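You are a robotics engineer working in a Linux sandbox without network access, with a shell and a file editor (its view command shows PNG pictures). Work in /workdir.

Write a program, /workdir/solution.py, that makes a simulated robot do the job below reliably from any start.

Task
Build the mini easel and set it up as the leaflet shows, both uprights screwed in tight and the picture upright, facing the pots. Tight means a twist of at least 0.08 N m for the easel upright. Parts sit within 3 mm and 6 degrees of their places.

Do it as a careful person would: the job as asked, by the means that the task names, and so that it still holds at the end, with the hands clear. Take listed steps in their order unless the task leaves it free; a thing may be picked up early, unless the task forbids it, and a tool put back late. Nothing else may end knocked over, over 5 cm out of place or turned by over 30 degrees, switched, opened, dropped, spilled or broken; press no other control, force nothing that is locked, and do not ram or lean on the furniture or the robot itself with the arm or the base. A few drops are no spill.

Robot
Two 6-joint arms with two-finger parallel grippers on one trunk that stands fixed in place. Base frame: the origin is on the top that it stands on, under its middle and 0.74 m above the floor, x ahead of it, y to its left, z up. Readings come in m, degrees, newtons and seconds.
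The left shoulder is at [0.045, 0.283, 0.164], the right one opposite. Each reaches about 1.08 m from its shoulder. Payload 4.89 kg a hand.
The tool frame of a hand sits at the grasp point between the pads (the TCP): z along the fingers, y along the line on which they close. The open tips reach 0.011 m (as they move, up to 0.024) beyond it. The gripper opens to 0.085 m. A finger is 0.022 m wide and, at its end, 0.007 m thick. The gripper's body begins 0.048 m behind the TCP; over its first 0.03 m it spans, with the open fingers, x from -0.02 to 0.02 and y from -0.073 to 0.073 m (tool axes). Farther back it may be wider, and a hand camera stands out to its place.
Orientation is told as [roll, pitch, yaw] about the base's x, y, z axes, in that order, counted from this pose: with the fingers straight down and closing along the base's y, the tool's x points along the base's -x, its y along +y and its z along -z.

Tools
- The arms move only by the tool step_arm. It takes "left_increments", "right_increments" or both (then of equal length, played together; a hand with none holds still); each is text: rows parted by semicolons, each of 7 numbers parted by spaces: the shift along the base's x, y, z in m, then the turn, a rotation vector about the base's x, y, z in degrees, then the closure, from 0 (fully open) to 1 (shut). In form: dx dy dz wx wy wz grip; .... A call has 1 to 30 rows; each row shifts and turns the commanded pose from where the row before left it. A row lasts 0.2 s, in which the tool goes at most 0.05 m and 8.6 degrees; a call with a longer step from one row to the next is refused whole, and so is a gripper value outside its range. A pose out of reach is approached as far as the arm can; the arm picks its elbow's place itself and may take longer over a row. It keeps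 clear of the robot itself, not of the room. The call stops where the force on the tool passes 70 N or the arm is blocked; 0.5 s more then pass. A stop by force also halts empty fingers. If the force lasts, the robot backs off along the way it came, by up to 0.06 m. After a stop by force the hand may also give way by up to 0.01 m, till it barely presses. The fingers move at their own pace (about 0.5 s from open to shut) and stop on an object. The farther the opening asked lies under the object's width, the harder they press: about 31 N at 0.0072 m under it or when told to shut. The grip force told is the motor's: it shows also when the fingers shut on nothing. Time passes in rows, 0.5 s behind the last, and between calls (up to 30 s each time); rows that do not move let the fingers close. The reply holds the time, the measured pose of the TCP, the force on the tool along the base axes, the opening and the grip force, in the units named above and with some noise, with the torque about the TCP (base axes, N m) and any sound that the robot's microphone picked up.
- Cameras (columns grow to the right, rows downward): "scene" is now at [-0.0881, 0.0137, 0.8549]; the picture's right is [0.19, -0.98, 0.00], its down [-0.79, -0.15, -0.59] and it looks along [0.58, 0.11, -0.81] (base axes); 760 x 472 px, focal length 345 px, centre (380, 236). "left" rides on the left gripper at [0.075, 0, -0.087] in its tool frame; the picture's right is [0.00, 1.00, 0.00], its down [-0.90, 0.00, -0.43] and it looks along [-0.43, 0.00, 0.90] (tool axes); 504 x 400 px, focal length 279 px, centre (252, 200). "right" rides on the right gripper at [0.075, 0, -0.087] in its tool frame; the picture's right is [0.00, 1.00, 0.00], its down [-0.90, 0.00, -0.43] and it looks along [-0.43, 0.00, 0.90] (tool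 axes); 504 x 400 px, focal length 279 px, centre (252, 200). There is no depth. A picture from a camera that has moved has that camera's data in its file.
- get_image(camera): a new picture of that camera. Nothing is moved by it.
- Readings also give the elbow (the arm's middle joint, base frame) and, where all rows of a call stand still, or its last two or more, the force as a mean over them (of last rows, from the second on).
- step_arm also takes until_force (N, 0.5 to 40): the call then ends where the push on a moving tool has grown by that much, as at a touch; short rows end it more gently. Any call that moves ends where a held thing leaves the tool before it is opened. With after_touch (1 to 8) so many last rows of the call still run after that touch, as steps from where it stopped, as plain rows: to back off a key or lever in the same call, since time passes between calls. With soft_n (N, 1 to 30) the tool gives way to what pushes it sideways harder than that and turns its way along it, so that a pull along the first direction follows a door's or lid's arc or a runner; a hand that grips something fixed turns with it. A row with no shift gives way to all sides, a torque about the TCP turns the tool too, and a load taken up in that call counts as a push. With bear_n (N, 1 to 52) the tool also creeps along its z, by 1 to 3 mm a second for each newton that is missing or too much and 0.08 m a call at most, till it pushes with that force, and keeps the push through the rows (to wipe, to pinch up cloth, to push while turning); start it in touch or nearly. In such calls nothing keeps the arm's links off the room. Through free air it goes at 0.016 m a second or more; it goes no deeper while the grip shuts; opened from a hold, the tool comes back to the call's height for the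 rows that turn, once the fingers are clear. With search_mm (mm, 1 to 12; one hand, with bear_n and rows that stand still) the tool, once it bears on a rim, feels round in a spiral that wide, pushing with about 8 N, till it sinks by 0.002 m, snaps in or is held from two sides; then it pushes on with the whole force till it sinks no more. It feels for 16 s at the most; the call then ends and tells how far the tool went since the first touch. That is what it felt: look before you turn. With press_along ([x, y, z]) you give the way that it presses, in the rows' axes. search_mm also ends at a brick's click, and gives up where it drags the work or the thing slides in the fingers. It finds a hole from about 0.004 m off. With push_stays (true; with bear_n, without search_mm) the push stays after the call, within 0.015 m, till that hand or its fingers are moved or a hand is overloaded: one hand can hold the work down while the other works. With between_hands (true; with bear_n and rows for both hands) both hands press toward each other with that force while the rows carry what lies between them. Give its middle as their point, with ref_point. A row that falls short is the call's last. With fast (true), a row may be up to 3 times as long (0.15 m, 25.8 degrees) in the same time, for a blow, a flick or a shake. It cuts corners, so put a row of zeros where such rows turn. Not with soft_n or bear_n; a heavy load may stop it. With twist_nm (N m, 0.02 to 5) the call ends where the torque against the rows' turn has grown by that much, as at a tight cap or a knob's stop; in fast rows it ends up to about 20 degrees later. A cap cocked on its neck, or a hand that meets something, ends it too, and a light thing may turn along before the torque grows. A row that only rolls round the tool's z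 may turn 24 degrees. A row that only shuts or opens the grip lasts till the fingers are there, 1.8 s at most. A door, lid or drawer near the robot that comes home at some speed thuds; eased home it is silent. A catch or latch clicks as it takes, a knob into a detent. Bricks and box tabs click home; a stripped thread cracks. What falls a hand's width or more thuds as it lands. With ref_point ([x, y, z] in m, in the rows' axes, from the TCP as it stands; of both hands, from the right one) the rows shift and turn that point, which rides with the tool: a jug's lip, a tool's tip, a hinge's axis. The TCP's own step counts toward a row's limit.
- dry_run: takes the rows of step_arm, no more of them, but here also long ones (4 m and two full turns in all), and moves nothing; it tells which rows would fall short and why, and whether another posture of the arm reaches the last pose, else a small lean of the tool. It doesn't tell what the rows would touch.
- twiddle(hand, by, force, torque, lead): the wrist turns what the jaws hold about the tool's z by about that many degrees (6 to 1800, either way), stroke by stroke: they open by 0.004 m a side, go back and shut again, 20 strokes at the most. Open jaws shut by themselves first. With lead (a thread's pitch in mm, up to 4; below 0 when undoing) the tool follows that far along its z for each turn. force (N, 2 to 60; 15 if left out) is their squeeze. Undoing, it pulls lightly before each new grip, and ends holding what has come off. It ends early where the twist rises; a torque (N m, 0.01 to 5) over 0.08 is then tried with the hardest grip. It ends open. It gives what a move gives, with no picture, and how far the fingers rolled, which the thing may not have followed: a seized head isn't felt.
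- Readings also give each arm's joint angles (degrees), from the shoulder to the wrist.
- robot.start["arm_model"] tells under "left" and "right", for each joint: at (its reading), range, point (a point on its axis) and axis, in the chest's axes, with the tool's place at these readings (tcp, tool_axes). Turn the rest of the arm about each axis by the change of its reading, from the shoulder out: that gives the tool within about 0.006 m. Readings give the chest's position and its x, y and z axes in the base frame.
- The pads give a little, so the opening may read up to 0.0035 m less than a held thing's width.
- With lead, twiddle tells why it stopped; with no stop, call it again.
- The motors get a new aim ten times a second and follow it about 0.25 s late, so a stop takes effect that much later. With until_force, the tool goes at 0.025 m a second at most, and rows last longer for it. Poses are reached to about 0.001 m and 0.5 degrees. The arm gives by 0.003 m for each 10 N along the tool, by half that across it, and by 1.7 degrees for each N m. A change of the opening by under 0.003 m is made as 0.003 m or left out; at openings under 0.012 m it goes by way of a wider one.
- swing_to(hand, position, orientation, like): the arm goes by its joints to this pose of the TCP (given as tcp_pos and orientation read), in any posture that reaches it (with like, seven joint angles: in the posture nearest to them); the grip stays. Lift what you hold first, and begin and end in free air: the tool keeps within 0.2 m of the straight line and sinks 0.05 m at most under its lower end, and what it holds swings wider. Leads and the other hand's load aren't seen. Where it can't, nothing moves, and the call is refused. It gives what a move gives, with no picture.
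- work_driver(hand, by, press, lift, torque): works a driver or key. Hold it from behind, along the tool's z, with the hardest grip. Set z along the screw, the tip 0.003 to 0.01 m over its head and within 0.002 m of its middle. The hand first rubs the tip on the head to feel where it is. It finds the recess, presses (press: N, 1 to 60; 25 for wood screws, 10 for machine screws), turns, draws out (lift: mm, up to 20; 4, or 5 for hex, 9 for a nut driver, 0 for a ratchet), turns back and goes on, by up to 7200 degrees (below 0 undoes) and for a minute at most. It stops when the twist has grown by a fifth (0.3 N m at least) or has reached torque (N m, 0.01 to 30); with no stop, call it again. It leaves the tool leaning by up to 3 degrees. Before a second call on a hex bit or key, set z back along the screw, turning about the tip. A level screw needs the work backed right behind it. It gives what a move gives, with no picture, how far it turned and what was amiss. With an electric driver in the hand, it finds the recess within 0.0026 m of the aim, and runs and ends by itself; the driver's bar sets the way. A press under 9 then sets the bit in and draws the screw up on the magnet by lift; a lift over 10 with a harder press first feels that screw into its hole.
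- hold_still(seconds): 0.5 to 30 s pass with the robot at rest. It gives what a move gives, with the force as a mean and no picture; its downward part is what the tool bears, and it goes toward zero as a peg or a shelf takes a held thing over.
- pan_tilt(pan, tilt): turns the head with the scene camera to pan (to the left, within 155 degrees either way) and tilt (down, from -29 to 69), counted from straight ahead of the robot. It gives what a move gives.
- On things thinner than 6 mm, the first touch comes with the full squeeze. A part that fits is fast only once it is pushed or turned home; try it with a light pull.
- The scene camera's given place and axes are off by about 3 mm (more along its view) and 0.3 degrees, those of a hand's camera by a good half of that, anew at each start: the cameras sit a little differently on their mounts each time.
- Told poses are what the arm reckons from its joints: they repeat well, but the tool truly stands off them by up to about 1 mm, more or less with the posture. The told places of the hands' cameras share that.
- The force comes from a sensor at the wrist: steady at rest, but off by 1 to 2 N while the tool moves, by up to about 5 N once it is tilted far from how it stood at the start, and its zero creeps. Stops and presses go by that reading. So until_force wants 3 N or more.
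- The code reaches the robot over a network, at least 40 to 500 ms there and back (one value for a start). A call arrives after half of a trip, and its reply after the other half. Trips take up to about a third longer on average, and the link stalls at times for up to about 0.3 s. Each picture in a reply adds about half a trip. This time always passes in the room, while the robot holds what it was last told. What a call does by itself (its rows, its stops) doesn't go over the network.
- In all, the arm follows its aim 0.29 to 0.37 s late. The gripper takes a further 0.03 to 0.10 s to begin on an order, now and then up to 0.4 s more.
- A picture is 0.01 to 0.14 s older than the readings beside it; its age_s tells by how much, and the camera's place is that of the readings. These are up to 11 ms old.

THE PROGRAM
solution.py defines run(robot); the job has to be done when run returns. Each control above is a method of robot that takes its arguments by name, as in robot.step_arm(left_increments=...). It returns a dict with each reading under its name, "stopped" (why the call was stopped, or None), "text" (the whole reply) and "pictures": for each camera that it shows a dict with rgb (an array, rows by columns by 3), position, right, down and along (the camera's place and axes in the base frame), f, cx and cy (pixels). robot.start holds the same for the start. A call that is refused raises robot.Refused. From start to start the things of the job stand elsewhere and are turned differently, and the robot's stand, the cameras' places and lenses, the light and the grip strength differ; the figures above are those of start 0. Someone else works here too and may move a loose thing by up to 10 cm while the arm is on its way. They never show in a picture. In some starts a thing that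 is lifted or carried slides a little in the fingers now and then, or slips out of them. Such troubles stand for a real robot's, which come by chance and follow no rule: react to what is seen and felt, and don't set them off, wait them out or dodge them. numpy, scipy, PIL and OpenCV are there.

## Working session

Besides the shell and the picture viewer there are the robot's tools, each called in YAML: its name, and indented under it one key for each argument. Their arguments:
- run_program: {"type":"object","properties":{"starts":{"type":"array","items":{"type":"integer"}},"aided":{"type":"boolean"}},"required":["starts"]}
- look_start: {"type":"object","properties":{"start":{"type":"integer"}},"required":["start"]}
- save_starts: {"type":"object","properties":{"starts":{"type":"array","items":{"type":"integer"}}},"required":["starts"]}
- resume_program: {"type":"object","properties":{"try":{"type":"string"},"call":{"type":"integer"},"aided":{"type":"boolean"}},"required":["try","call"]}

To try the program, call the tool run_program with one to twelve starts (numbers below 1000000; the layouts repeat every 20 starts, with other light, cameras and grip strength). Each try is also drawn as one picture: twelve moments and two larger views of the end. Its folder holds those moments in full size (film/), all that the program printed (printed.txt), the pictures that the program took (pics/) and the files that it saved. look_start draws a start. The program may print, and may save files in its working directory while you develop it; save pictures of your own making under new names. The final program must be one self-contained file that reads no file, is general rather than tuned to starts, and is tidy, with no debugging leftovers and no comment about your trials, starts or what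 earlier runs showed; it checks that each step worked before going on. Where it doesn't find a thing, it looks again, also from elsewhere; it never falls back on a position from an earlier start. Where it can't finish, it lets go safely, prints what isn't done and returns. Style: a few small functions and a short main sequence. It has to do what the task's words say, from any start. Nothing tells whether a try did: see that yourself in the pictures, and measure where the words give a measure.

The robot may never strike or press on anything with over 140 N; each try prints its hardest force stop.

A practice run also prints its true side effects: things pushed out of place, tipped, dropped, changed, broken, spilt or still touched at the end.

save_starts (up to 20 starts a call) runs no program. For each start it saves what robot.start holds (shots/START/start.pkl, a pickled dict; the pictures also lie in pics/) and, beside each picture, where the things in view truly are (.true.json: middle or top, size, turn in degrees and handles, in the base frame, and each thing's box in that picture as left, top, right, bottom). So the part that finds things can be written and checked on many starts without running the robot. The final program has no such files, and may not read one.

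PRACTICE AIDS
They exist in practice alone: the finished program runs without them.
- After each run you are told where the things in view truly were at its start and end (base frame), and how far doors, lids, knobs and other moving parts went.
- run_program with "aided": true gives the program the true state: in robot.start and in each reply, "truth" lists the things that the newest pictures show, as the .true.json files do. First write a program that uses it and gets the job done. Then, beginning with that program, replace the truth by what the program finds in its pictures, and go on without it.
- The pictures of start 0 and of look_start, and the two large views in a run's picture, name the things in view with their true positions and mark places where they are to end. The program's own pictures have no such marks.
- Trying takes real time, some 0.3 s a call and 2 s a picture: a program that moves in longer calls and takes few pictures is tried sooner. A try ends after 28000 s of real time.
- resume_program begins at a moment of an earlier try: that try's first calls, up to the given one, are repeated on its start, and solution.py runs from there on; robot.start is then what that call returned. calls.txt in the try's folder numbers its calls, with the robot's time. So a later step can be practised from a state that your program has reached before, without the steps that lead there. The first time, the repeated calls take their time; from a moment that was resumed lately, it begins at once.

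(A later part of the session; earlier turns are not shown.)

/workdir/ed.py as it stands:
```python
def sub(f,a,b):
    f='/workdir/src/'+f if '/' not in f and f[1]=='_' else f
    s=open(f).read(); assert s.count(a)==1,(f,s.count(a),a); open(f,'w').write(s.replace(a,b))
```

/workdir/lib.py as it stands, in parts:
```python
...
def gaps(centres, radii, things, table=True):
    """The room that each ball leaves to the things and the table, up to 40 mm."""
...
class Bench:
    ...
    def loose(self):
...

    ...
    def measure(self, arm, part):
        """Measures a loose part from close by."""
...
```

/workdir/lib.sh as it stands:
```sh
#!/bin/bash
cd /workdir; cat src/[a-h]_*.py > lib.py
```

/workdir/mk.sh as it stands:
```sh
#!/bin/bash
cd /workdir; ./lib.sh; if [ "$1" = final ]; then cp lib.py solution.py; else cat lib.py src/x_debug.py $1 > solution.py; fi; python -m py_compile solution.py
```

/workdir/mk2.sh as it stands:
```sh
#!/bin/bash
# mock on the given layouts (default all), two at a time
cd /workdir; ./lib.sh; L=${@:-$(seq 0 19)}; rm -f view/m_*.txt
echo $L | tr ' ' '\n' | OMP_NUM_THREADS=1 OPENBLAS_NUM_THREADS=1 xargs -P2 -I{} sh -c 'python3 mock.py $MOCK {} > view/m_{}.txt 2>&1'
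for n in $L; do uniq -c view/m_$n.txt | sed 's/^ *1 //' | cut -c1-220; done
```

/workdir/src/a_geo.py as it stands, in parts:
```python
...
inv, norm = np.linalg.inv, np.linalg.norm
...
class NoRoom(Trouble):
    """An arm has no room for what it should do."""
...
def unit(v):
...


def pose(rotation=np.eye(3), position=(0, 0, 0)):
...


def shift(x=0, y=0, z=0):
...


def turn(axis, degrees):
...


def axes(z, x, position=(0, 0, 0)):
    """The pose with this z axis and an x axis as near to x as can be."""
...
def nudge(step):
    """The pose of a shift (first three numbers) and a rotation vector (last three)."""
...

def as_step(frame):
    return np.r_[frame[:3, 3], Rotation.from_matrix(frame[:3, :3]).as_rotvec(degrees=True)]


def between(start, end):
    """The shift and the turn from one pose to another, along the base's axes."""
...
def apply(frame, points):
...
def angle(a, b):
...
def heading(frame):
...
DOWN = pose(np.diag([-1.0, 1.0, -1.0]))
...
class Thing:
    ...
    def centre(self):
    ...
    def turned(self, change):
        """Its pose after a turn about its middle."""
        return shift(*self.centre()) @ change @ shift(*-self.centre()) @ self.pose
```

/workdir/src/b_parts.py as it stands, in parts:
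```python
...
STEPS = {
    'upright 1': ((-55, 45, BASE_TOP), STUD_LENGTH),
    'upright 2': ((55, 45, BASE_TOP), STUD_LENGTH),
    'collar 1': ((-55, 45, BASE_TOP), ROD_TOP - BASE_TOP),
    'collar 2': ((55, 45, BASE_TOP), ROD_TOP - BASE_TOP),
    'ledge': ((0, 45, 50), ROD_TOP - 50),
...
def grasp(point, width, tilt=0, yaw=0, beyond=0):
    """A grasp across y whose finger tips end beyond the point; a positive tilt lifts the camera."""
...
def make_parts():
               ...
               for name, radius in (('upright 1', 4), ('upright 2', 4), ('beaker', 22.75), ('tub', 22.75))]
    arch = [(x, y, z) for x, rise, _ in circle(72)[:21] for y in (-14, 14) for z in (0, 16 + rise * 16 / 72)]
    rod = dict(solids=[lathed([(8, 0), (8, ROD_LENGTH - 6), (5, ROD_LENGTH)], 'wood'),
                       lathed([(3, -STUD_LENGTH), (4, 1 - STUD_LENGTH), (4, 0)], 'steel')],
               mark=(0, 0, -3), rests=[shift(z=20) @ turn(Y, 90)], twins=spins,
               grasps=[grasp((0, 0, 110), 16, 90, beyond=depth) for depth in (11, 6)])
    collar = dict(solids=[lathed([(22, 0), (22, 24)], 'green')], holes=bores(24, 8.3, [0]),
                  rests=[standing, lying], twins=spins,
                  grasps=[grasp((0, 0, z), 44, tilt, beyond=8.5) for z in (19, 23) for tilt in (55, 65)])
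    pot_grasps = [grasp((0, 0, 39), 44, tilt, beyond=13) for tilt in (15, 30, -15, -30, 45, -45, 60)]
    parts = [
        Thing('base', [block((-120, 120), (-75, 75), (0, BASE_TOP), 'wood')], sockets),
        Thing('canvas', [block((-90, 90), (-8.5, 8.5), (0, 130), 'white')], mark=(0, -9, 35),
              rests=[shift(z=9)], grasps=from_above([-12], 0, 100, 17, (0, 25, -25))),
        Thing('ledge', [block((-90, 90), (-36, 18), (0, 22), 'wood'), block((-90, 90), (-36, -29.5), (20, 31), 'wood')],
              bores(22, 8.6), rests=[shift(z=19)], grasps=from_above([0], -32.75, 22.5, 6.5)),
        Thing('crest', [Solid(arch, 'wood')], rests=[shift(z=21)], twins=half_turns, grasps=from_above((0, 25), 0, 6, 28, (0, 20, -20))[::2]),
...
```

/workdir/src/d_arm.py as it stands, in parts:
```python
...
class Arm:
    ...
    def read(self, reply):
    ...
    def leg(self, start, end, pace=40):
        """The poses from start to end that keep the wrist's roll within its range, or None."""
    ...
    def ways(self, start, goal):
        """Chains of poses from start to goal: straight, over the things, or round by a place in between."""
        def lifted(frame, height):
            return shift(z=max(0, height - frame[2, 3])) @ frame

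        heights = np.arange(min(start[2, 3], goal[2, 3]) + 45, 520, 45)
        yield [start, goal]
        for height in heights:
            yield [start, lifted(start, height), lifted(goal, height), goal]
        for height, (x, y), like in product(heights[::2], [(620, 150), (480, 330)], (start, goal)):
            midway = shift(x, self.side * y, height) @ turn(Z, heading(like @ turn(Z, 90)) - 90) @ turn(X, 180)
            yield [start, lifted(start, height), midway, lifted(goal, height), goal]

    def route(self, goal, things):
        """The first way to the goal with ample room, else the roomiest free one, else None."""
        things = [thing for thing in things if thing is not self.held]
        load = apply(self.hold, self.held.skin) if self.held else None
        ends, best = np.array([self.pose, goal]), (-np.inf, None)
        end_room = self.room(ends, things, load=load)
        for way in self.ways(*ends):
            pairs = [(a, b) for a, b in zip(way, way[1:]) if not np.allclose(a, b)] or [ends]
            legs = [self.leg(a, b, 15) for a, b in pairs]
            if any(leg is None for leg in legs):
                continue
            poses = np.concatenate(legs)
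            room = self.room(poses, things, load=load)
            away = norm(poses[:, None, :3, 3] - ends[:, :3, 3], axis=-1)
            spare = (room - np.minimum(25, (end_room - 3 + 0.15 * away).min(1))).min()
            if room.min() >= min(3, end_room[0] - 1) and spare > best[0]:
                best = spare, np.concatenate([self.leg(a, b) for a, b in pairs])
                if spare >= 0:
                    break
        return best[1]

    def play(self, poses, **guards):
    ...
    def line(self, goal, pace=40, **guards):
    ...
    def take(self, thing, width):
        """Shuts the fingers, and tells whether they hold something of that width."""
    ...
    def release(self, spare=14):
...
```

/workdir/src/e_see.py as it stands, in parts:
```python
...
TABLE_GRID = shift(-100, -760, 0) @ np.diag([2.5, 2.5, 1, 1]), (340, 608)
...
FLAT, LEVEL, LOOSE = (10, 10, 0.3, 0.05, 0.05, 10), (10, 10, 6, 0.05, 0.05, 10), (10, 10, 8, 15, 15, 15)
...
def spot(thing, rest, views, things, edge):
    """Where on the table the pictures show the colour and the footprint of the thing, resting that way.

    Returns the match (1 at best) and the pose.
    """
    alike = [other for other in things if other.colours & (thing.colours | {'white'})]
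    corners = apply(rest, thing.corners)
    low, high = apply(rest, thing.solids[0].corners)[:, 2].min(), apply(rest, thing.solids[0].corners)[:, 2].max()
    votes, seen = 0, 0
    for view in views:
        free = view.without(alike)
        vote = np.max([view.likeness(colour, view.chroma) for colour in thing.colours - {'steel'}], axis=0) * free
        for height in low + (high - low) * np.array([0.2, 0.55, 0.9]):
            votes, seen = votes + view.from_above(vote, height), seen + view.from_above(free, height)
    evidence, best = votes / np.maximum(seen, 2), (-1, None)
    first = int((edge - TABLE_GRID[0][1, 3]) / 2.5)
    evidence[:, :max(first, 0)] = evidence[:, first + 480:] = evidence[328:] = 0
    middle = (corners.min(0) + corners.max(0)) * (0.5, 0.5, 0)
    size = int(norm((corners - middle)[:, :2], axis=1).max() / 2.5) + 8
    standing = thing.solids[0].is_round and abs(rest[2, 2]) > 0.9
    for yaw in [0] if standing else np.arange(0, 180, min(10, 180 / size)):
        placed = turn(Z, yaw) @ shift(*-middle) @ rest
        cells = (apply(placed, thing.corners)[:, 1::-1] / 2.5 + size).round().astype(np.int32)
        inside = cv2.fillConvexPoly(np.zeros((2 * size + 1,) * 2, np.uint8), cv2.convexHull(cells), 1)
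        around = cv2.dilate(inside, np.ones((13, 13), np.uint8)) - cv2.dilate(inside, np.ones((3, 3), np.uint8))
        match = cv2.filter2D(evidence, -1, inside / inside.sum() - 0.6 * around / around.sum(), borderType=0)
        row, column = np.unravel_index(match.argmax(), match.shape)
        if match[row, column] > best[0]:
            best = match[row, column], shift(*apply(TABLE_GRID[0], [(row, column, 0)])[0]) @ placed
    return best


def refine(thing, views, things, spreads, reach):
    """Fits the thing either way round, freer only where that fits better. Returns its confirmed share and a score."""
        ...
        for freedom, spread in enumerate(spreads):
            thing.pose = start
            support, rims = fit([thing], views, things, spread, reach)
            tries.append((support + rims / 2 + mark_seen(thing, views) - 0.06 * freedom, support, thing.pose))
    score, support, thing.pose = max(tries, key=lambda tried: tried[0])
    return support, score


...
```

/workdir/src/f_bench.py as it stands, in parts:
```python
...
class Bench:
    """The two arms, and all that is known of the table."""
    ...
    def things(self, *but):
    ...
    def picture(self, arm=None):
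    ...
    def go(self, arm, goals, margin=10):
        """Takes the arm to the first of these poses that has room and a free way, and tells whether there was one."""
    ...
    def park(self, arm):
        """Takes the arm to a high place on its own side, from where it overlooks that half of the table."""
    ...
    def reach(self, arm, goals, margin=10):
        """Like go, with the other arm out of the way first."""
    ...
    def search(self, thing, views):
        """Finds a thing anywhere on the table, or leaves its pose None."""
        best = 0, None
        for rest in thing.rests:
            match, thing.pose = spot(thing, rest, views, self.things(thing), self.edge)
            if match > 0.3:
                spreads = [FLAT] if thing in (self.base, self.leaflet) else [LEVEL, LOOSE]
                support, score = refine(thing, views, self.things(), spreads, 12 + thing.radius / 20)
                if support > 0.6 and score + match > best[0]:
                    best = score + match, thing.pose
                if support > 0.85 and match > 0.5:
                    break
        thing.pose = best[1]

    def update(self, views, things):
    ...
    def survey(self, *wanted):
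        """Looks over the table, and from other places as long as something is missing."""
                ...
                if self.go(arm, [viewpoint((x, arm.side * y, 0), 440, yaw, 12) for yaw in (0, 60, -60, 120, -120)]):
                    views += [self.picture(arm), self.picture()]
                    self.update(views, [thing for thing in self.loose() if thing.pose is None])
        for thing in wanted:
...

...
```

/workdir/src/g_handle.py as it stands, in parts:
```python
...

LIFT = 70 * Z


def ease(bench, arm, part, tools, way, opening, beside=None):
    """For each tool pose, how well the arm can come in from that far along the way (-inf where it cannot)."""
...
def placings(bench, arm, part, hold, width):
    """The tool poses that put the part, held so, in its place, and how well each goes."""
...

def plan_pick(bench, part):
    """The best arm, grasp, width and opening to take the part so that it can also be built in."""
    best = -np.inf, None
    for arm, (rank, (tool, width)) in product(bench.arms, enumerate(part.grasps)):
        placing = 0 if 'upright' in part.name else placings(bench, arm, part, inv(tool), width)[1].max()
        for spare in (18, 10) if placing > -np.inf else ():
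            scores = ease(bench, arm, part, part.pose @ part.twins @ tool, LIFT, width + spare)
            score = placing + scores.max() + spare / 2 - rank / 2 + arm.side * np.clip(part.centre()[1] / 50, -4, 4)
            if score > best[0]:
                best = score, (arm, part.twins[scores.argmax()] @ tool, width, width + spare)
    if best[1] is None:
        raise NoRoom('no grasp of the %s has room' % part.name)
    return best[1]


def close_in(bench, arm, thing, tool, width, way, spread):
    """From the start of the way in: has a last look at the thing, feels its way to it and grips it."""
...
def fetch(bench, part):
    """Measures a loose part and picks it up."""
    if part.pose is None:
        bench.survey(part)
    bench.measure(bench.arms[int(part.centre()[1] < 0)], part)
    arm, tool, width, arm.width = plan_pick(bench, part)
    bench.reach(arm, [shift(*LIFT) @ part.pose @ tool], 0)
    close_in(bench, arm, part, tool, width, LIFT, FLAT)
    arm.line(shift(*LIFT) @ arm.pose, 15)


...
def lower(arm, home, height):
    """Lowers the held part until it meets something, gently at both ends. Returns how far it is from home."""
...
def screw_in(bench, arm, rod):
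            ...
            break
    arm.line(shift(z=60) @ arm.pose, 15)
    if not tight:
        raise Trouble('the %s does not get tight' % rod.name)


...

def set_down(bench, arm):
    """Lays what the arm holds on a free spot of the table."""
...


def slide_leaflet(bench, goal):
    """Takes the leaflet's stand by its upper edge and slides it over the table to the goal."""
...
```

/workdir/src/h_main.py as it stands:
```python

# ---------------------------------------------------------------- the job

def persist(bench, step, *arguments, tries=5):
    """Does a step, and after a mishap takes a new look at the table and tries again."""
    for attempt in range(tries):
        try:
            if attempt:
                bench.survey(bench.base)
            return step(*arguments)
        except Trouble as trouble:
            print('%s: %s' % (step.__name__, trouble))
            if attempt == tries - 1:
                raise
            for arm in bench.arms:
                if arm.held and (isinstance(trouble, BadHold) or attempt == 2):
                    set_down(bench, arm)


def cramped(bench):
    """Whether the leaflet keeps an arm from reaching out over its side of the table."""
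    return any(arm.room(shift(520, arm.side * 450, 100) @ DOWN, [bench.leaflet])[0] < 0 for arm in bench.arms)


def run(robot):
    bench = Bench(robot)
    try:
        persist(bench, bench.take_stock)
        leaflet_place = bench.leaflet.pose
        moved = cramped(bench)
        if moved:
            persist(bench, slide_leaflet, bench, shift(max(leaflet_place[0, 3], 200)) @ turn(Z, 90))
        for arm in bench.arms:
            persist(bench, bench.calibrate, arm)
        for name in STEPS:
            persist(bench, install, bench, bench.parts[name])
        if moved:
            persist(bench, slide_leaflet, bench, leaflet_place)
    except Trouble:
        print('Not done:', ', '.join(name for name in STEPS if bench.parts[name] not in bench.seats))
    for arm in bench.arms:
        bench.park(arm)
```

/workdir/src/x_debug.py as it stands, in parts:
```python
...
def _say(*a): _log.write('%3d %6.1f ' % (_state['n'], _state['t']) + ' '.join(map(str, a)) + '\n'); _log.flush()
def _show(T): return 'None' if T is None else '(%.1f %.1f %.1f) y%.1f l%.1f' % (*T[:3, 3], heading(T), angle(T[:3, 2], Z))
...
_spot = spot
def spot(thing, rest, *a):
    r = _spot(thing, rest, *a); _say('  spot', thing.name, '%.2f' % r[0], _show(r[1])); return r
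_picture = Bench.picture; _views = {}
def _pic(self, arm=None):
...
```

```bash
cd /workdir && python3 - <<'E'
from ed import sub
# --- routes
sub('d_arm.py','''        """Chains of poses from start to goal: straight, over the things, or round by a place in between."""
        def lifted(frame, height):
            return shift(z=max(0, height - frame[2, 3])) @ frame

        heights = np.arange(min(start[2, 3], goal[2, 3]) + 45, 520, 45)
        yield [start, goal]
        for height in heights:
            yield [start, lifted(start, height), lifted(goal, height), goal]
        for height, (x, y), like in product(heights[::2], [(620, 150), (480, 330)], (start, goal)):
            midway = shift(x, self.side * y, height) @ turn(Z, heading(like @ turn(Z, 90)) - 90) @ turn(X, 180)
            yield [start, lifted(start, height), midway, lifted(goal, height), goal]
''','''        """Chains of poses from start to goal: straight, over the things, by a place in between, or by a side step."""
        def over(first, last, height, *midway):
            lifted = [shift(z=max(0, height - frame[2, 3])) @ frame for frame in (first, last)]
            return [first, lifted[0], *midway, lifted[1], last]

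        heights = np.arange(min(start[2, 3], goal[2, 3]) + 45, 520, 45)
        yield [start, goal]
        for height in heights:
            yield over(start, goal, height)
        for height, (x, y), like in product(heights[::2], [(620, 150), (480, 330)], (start, goal)):
            yield over(start, goal, height, shift(x, self.side * y, height) @ turn(Z, heading(like @ turn(Z, 90)) - 90) @ turn(X, 180))
        for *step, height in np.random.default_rng(0).uniform(-1, 1, (80, 7)) * (160, 160, 80, 30, 30, 30, 250):
            yield [start, *over(stepped(start, step), goal, 250 + height)]
            yield [*over(start, stepped(goal, step), 250 + height), goal]
''')
sub('d_arm.py','''        for way in self.ways(*ends):
            pairs = [(a, b) for a, b in zip(way, way[1:]) if not np.allclose(a, b)] or [ends]
            legs = [self.leg(a, b, 15) for a, b in pairs]
            if any(leg is None for leg in legs):
                continue
            poses = np.concatenate(legs)
            room = self.room(poses, things, load=load)
            away = norm(poses[:, None, :3, 3] - ends[:, :3, 3], axis=-1)
            spare = (room - np.minimum(25, (end_room - 3 + 0.15 * away).min(1))).min()
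            if room.min() >= min(3, end_room[0] - 1) and spare > best[0]:
                best = spare, np.concatenate([self.leg(a, b) for a, b in pairs])
                if spare >= 0:
                    break
        return best[1]
''','''
        def spare(first, last):
            """How much room a leg lacks: 25 mm are wanted, but less near the ends of the route."""
            poses = self.leg(first, last, 15)
            if poses is None:
                return -np.inf
            room = self.room(poses, things, load=load)
            wanted = (end_room - 3 + 0.15 * norm(poses[:, None, :3, 3] - ends[:, :3, 3], axis=-1)).min(1)
            return (room - np.minimum(25, wanted)).min() if room.min() >= min(3, end_room[0] - 1) else -np.inf

        for rank, way in enumerate(self.ways(*ends)):
            pairs, worth = [(a, b) for a, b in zip(way, way[1:]) if not np.allclose(a, b)] or [ends], -rank / 20
            if worth <= best[0]:
                break
            for pair in pairs:
                worth = min(worth, spare(*pair) - rank / 20) if worth > best[0] else -np.inf
            if worth > best[0]:
                best = worth, np.concatenate([self.leg(*pair) for pair in pairs])
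        return best[1]
''')
sub('a_geo.py','''def as_step(frame):''','''def stepped(frame, step):
    """The frame after a shift and a turn about its origin, both along the base's axes."""
    return pose(nudge(step)[:3, :3] @ frame[:3, :3], frame[:3, 3] + step[:3])


def as_step(frame):''')
sub('a_geo.py','''        return shift(*self.centre()) @ change @ shift(*-self.centre()) @ self.pose
''','''        return shift(*self.centre()) @ change @ shift(*-self.centre()) @ self.pose

    def levelled(self):
        """Its pose with the most nearly upright of its axes quite upright."""
        axis = self.pose[:3, np.abs(self.pose[2, :3]).argmax()]
        axis = axis * np.sign(axis[2])
        return self.turned(turn(unit(np.cross(axis, Z)), angle(axis, Z)))
''')
# --- search
sub('e_see.py','''    Returns the match (1 at best) and the pose.
''','''    Yields up to three poses, the likeliest first, each with its match (1 at best).
''')
sub('e_see.py','''    evidence, best = votes / np.maximum(seen, 2), (-1, None)
''','''    evidence, poses, matches = votes / np.maximum(seen, 2), [], []
''')
sub('e_see.py','''        placed = turn(Z, yaw) @ shift(*-middle) @ rest
        cells = (apply(placed, thing.corners)''','''        poses.append(turn(Z, yaw) @ shift(*-middle) @ rest)
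        cells = (apply(poses[-1], thing.corners)''')
sub('e_see.py','''        match = cv2.filter2D(evidence, -1, inside / inside.sum() - 0.6 * around / around.sum(), borderType=0)
        row, column = np.unravel_index(match.argmax(), match.shape)
        if match[row, column] > best[0]:
            best = match[row, column], shift(*apply(TABLE_GRID[0], [(row, column, 0)])[0]) @ placed
    return best
''','''        matches.append(cv2.filter2D(evidence, -1, inside / inside.sum() - 0.6 * around / around.sum(), borderType=0))
    matches = np.array(matches)
    for _ in range(3):
        best, row, column = np.unravel_index(matches.argmax(), matches.shape)
        if matches[best, row, column] > 0.3:
            yield shift(*apply(TABLE_GRID[0], [(row, column, 0)])[0]) @ poses[best], matches[best, row, column]
        matches[:, max(row - 16, 0):row + 17, max(column - 16, 0):column + 17] = 0
''')
sub('e_see.py','''            thing.pose = start
            support, rims''','''            thing.pose = start
            if spread is not LOOSE:
                thing.pose = thing.levelled()
            support, rims''')
sub('f_bench.py','''        best = 0, None
        for rest in thing.rests:
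            match, thing.pose = spot(thing, rest, views, self.things(thing), self.edge)
            if match > 0.3:
                spreads = [FLAT] if thing in (self.base, self.leaflet) else [LEVEL, LOOSE]
                support, score = refine(thing, views, self.things(), spreads, 12 + thing.radius / 20)
                if support > 0.6 and score + match > best[0]:
                    best = score + match, thing.pose
                if support > 0.85 and match > 0.5:
                    break
        thing.pose = best[1]
''','''        best, spreads = (0, None), [FLAT] if thing in (self.base, self.leaflet) else [LEVEL, LOOSE]
        for thing.pose, match in (found for rest in thing.rests for found in spot(thing, rest, views, self.things(thing), self.edge)):
            support, score = refine(thing, views, self.things(), spreads, 12 + thing.radius / 20)
            if support > 0.6 and score + match > best[0]:
                best = score + match, thing.pose
            if support > 0.8 and match > 0.5:
                break
        thing.pose = best[1]
''')
sub('f_bench.py','''                    views += [self.picture(arm), self.picture()]
''','''                    views = views[-5:] + [self.picture(arm), self.picture()]
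''')
sub('x_debug.py','''    r = _spot(thing, rest, *a); _say('  spot', thing.name, '%.2f' % r[0], _show(r[1])); return r
''','''    for r in _spot(thing, rest, *a): _say('  spot', thing.name, '%.2f' % r[1], _show(r[0])); yield r
''')
# --- picks
sub('b_parts.py','''grasps=[grasp((0, 0, z), 44, tilt, beyond=8.5) for z in (19, 23) for tilt in (55, 65)])''',
'''grasps=[grasp((0, 0, z), 44, tilt, beyond=8.5) for z, tilt in [*product((19, 23), (55, 65)), (14, 0), (16, 30)]])''')
sub('g_handle.py','''def plan_pick(bench, part):
    """The best arm, grasp, width and opening to take the part so that it can also be built in."""
    best = -np.inf, None
    for arm, (rank, (tool, width)) in product(bench.arms, enumerate(part.grasps)):
        placing = 0 if 'upright' in part.name else placings(bench, arm, part, inv(tool), width)[1].max()
        for spare in (18, 10) if placing > -np.inf else ():
            scores = ease(bench, arm, part, part.pose @ part.twins @ tool, LIFT, width + spare)
            score = placing + scores.max() + spare / 2 - rank / 2 + arm.side * np.clip(part.centre()[1] / 50, -4, 4)
            if score > best[0]:
                best = score, (arm, part.twins[scores.argmax()] @ tool, width, width + spare)
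    if best[1] is None:
        raise NoRoom('no grasp of the %s has room' % part.name)
    return best[1]
''','''def holds(bench, part):
    """Each arm with each grasp and its width, and how well the part can be built in so (UNFIT if not at all)."""
    return [(arm, tool, width, -rank / 2 + (0 if 'upright' in part.name else
                                            max(placings(bench, arm, part, inv(tool), width)[1].max(), 2 * UNFIT)))
            for arm, (rank, (tool, width)) in product(bench.arms, enumerate(part.grasps))]


def picks(bench, part, where, choices):
    """The ways to take the part from that pose, the best first, as (score, arm, grasp, width, opening)."""
    found = []
    for (arm, tool, width, placing), spare in product(choices, (18, 10)):
        scores = ease(bench, arm, part, where @ part.twins @ tool, LIFT, width + spare)
        if scores.max() > -np.inf:
            score = placing + scores.max() + spare / 2 + arm.side * np.clip(where[1, 3] / 50, -4, 4)
            found.append((score, arm, part.twins[scores.argmax()] @ tool, width, width + spare))
    return sorted(found, key=lambda pick: -pick[0])
''')
sub('g_handle.py','LIFT = 70 * Z\n','LIFT, UNFIT = 70 * Z, -50\n')
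sub('g_handle.py','''    arm, tool, width, arm.width = plan_pick(bench, part)
    bench.reach(arm, [shift(*LIFT) @ part.pose @ tool], 0)
    close_in(bench, arm, part, tool, width, LIFT, FLAT)
    arm.line(shift(*LIFT) @ arm.pose, 15)
''','''    for _, arm, tool, width, arm.width in picks(bench, part, part.pose, holds(bench, part))[:8]:
        bench.park(arm.other)
        if bench.go(arm, [shift(*LIFT) @ part.pose @ tool], 0):
            close_in(bench, arm, part, tool, width, LIFT, FLAT)
            arm.line(shift(*LIFT) @ arm.pose, 15)
            return
    raise NoRoom('no grasp of the %s has room' % part.name)
''')
s=open('src/g_handle.py').read()
a=s.index('def set_down'); b=s.index('def slide_leaflet')
s=s[:a]+'''def free_places(bench, part):
    """Poses in which the part could rest on the bare table, from the middle outward."""
    spots = [np.array([x, y, 0]) for x in range(360, 660, 35) for y in np.arange(80, 1130, 35) + bench.edge]
    for rest, place in product(part.rests, sorted(spots, key=lambda spot: norm(spot - (550, part.centre()[1] / 2, 0)))):
        middle = apply(rest, [part.middle])[0] * (1, 1, 0) + apply(rest, part.corners)[:, 2].min() * Z
        yaws = [0] if len(part.twins) > 2 and rest[2, 2] > 0.9 else range(0, 360, 30)
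        poses = np.array([shift(*place) @ turn(Z, yaw) @ shift(*-middle) @ rest for yaw in yaws])
        points = apply(poses, part.skin)
        on_table = (points[..., 0].max(1) < 690) & (np.abs(points[..., 1] - bench.edge - 600).max(1) < 570)
        yield from poses[on_table & (gaps(points, 0, bench.things(part), table=False).min(1) > 15)]


def set_down(bench, arm):
    """Stands what the arm holds on a free spot, if possible on one from where it can be taken and built in."""
    part, options = arm.held, []
    choices = [choice for choice in holds(bench, part) if choice[3] > UNFIT]
    for place in free_places(bench, part):
        tools = place @ part.twins @ inv(arm.hold)
        tools = tools[tools[:, 2, 2] < -0.3]
        scores = ease(bench, arm, part, tools, LIFT, arm.opening + 14) if len(tools) else np.zeros(1)
        if scores.max() > 0:
            later = [pick[0] for pick in picks(bench, part, place, choices)]
            options.append((min(scores.max(), 8) + max(later, default=UNFIT) - len(options) / 3, tools[scores.argmax()]))
            if len(options) > (8 if later else 60):
                break
    bench.reach(arm, [shift(*LIFT) @ tool for _, tool in sorted(options, key=lambda option: -option[0])], 0)
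    lower(arm, shift(*-LIFT) @ arm.pose, 15)
    arm.release()
    arm.line(shift(*LIFT) @ arm.pose, 20)


'''+s[b:]
s=s.replace('''    arm.line(shift(z=60) @ arm.pose, 15)
    if not tight:
''','''    else:
        arm.take(rod, 16)
    arm.line(shift(z=60) @ arm.pose, 15)
    if not tight:
''')
open('src/g_handle.py','w').write(s)
open('src/h_main.py','w').write('''

# ---------------------------------------------------------------- the job

def persist(bench, step, *arguments, tries=7):
    """Does a step, and after a mishap takes a new look at the table and tries again."""
    trouble = None
    for attempt in range(tries):
        try:
            if trouble:
                bench.survey(bench.base)
                if isinstance(trouble, BadHold) or attempt % 3 == 0:
                    empty_hands(bench)
            return step(*arguments)
        except Trouble as mishap:
            trouble = mishap
            print('%s: %s' % (step.__name__, trouble))
    raise trouble


def empty_hands(bench):
    for arm in bench.arms:
        if arm.held:
            set_down(bench, arm)


def cramped(bench):
    """Whether the leaflet keeps an arm from reaching out over its side of the table."""
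    return any(arm.room(shift(520, arm.side * 450, 100) @ DOWN, [bench.leaflet])[0] < 0 for arm in bench.arms)


def build(bench):
    """Follows the leaflet, which is slid out of the arms' way meanwhile if need be."""
    leaflet_place, moved = bench.leaflet.pose, cramped(bench)
    if moved:
        persist(bench, slide_leaflet, bench, shift(max(leaflet_place[0, 3], 200)) @ turn(Z, 90))
    try:
        for arm in bench.arms:
            persist(bench, bench.calibrate, arm)
        for name in STEPS:
            persist(bench, install, bench, bench.parts[name])
    finally:
        persist(bench, empty_hands, bench)
        if moved:
            persist(bench, slide_leaflet, bench, leaflet_place)
        for arm in bench.arms:
            persist(bench, bench.park, arm)


def run(robot):
    bench = Bench(robot)
    try:
        persist(bench, bench.take_stock)
        build(bench)
        print('The easel is built.')
    except Trouble as trouble:
        missing = [name for name in STEPS if bench.parts[name] not in bench.seats]
        print('Gave up, because %s. Not in place: %s.' % (trouble, ', '.join(missing) or 'the leaflet or the hands'))
''')
E
grep -n "plan_pick" src/*.py; time ./mk2.sh 7 9 14 18
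```

```text
install: the collar 2 cannot be built in as it is held
The easel is built.
== 7 t 801 pics 80 calls 207 cpu 19 upri:r0 upri:l44 upri:r0 upri:l45 coll:r55 coll:l0 coll:l54 ledg:r0 canv:l0 clam:l0 cres:l0 beak:l29 tub:l30
The easel is built.
== 9 t 745 pics 74 calls 190 cpu 14 upri:r0 upri:l44 upri:r0 upri:l45 coll:r55 coll:r55 ledg:r0 canv:l0 clam:l0 cres:l0 beak:l15 tub:l30
      7 install: the collar 1 cannot be built in as it is held
Gave up, because the collar 1 cannot be built in as it is held. Not in place: collar 1, collar 2, ledge, canvas, clamp, crest, beaker, tub.
== 14 t 634 pics 69 calls 161 cpu 152 leaf:l29 upri:r0 upri:l44 upri:r0 upri:l45 coll:r0 coll:r55 coll:r54 coll:r55 coll:r54 coll:r54 coll:r54 leaf:l29
install: the ledge cannot be built in as it is held
The easel is built.
== 18 t 832 pics 84 calls 219 cpu 17 leaf:l29 upri:r0 upri:l45 upri:r0 upri:l44 coll:r55 coll:r55 ledg:r0 ledg:r0 canv:l0 clam:l0 cres:l0 beak:l29 tub:l14 leaf:l29
real	2m48.425s
user	3m23.653s
sys	0m2.060s
```

```bash
cd /workdir && python3 - <<'E'
from ed import sub
sub('g_handle.py','''    """Measures a loose part and picks it up."""
    if part.pose is None:
        bench.survey(part)
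    bench.measure(bench.arms[int(part.centre()[1] < 0)], part)
    for _, arm, tool, width, arm.width in picks(bench, part, part.pose, holds(bench, part))[:8]:
''','''    """Measures a loose part, or a like one that is better placed, and picks it up."""
    if part.pose is None:
        bench.survey(part)
    choices = holds(bench, part)
    alike = [other for other in bench.loose() if other.solids is part.solids and other.pose is not None]
    best = max(alike, key=lambda other: max([pick[0] for pick in picks(bench, other, other.pose, choices)], default=-np.inf))
    part.pose, best.pose = best.pose, part.pose
    bench.measure(bench.arms[int(part.centre()[1] < 0)], part)
    for _, arm, tool, width, arm.width in picks(bench, part, part.pose, choices)[:8]:
''')
E
time ./mk2.sh
```

```text
The easel is built.
== 0 t 803 pics 78 calls 210 cpu 21 leaf:l29 upri:r0 upri:l44 upri:r0 upri:l44 coll:r55 coll:l55 ledg:r0 canv:l0 clam:l0 cres:l0 beak:l29 tub:l45 leaf:l30
The easel is built.
== 1 t 816 pics 78 calls 210 cpu 21 leaf:l29 upri:r0 upri:l45 upri:r0 upri:l45 coll:r65 coll:r54 ledg:r0 canv:l0 clam:l8 cres:l0 beak:l15 tub:l30 leaf:l30
The easel is built.
== 2 t 808 pics 78 calls 210 cpu 20 leaf:l29 upri:r0 upri:l44 upri:r0 upri:l45 coll:r55 coll:l54 ledg:r0 canv:l0 clam:l0 cres:l0 beak:l14 tub:l30 leaf:l30
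The easel is built.
== 3 t 785 pics 78 calls 207 cpu 20 leaf:l29 upri:r0 upri:l44 upri:r0 upri:l45 coll:r54 coll:r54 ledg:r0 canv:l0 clam:l9 cres:l0 beak:l29 tub:l29 leaf:l29
The easel is built.
== 4 t 758 pics 74 calls 192 cpu 17 upri:r0 upri:l44 upri:r0 upri:l45 coll:r55 coll:l54 ledg:r0 canv:l0 clam:l9 cres:l0 beak:l30 tub:l29
The easel is built.
== 5 t 801 pics 78 calls 207 cpu 22 leaf:l29 upri:r0 upri:l44 upri:r0 upri:l44 coll:r65 coll:r55 ledg:r0 canv:l0 clam:l0 cres:l0 beak:l15 tub:l30 leaf:l30
The easel is built.
== 6 t 796 pics 78 calls 208 cpu 21 leaf:l29 upri:r0 upri:l44 upri:r0 upri:l44 coll:r54 coll:r54 ledg:r0 canv:l0 clam:l0 cres:l0 beak:l29 tub:l45 leaf:l29
install: the collar 2 cannot be built in as it is held
The easel is built.
== 7 t 801 pics 80 calls 207 cpu 29 upri:r0 upri:l44 upri:r0 upri:l45 coll:r55 coll:l0 coll:l54 ledg:r0 canv:l0 clam:l0 cres:l0 beak:l29 tub:l30
The easel is built.
== 8 t 801 pics 78 calls 208 cpu 22 leaf:l29 upri:r0 upri:l45 upri:r0 upri:l44 coll:r54 coll:r54 ledg:r0 canv:l0 clam:l0 cres:l0 beak:l14 tub:l30 leaf:l30
The easel is built.
== 9 t 745 pics 74 calls 190 cpu 23 upri:r0 upri:l44 upri:r0 upri:l45 coll:r55 coll:r55 ledg:r0 canv:l0 clam:l0 cres:l0 beak:l15 tub:l30
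The easel is built.
== 10 t 815 pics 78 calls 209 cpu 24 leaf:l29 upri:r0 upri:l44 upri:r0 upri:l45 coll:r64 coll:r55 ledg:r0 canv:l0 clam:l8 cres:l0 beak:l14 tub:l14 leaf:l30
The easel is built.
== 11 t 788 pics 74 calls 197 cpu 18 upri:r0 upri:l44 upri:r0 upri:l44 coll:r55 coll:r55 ledg:r0 canv:l0 clam:l8 cres:l0 beak:l15 tub:l30
The easel is built.
== 12 t 787 pics 78 calls 205 cpu 18 leaf:l29 upri:r0 upri:l44 upri:r0 upri:l44 coll:r65 coll:r54 ledg:r0 canv:l0 clam:l0 cres:l0 beak:l29 tub:l29 leaf:l29
The easel is built.
== 13 t 759 pics 74 calls 193 cpu 20 upri:r0 upri:l45 upri:r0 upri:l45 coll:r54 coll:l65 ledg:r0 canv:l0 clam:l8 cres:l0 beak:l29 tub:l30
      7 install: the collar 1 cannot be built in as it is held
Gave up, because the collar 1 cannot be built in as it is held. Not in place: collar 1, collar 2, ledge, canvas, clamp, crest, beaker, tub.
== 14 t 638 pics 69 calls 161 cpu 157 leaf:l29 upri:r0 upri:l44 upri:r0 upri:l45 coll:r0 coll:r0 coll:r55 coll:r54 coll:r54 coll:r54 coll:r54 leaf:l29
The easel is built.
== 15 t 793 pics 78 calls 207 cpu 21 leaf:l29 upri:r0 upri:l45 upri:r0 upri:l45 coll:l55 coll:r55 ledg:r0 canv:l0 clam:l0 cres:l0 beak:l15 tub:l29 leaf:l29
The easel is built.
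== 16 t 782 pics 78 calls 205 cpu 19 leaf:l29 upri:r0 upri:l44 upri:r0 upri:l44 coll:r54 coll:r54 ledg:r0 canv:l0 clam:l8 cres:l0 beak:l29 tub:l30 leaf:l29
The easel is built.
== 17 t 816 pics 78 calls 210 cpu 25 leaf:l29 upri:r0 upri:l44 upri:r0 upri:l44 coll:r55 coll:r55 ledg:r0 canv:l0 clam:l0 cres:l0 beak:l29 tub:l29 leaf:l29
install: the ledge cannot be built in as it is held
The easel is built.
== 18 t 832 pics 84 calls 219 cpu 25 leaf:l29 upri:r0 upri:l45 upri:r0 upri:l44 coll:r55 coll:r55 ledg:r0 ledg:r0 canv:l0 clam:l0 cres:l0 beak:l29 tub:l14 leaf:l29
The easel is built.
== 19 t 797 pics 78 calls 208 cpu 22 leaf:l29 upri:r0 upri:l44 upri:r0 upri:l44 coll:r54 coll:l55 ledg:r0 canv:l0 clam:l0 cres:l0 beak:l29 tub:l29 leaf:l30
real	5m7.880s
user	9m31.331s
sys	0m8.348s
```

```bash
cd /workdir && ./mk.sh
```

```text
(no output)
```

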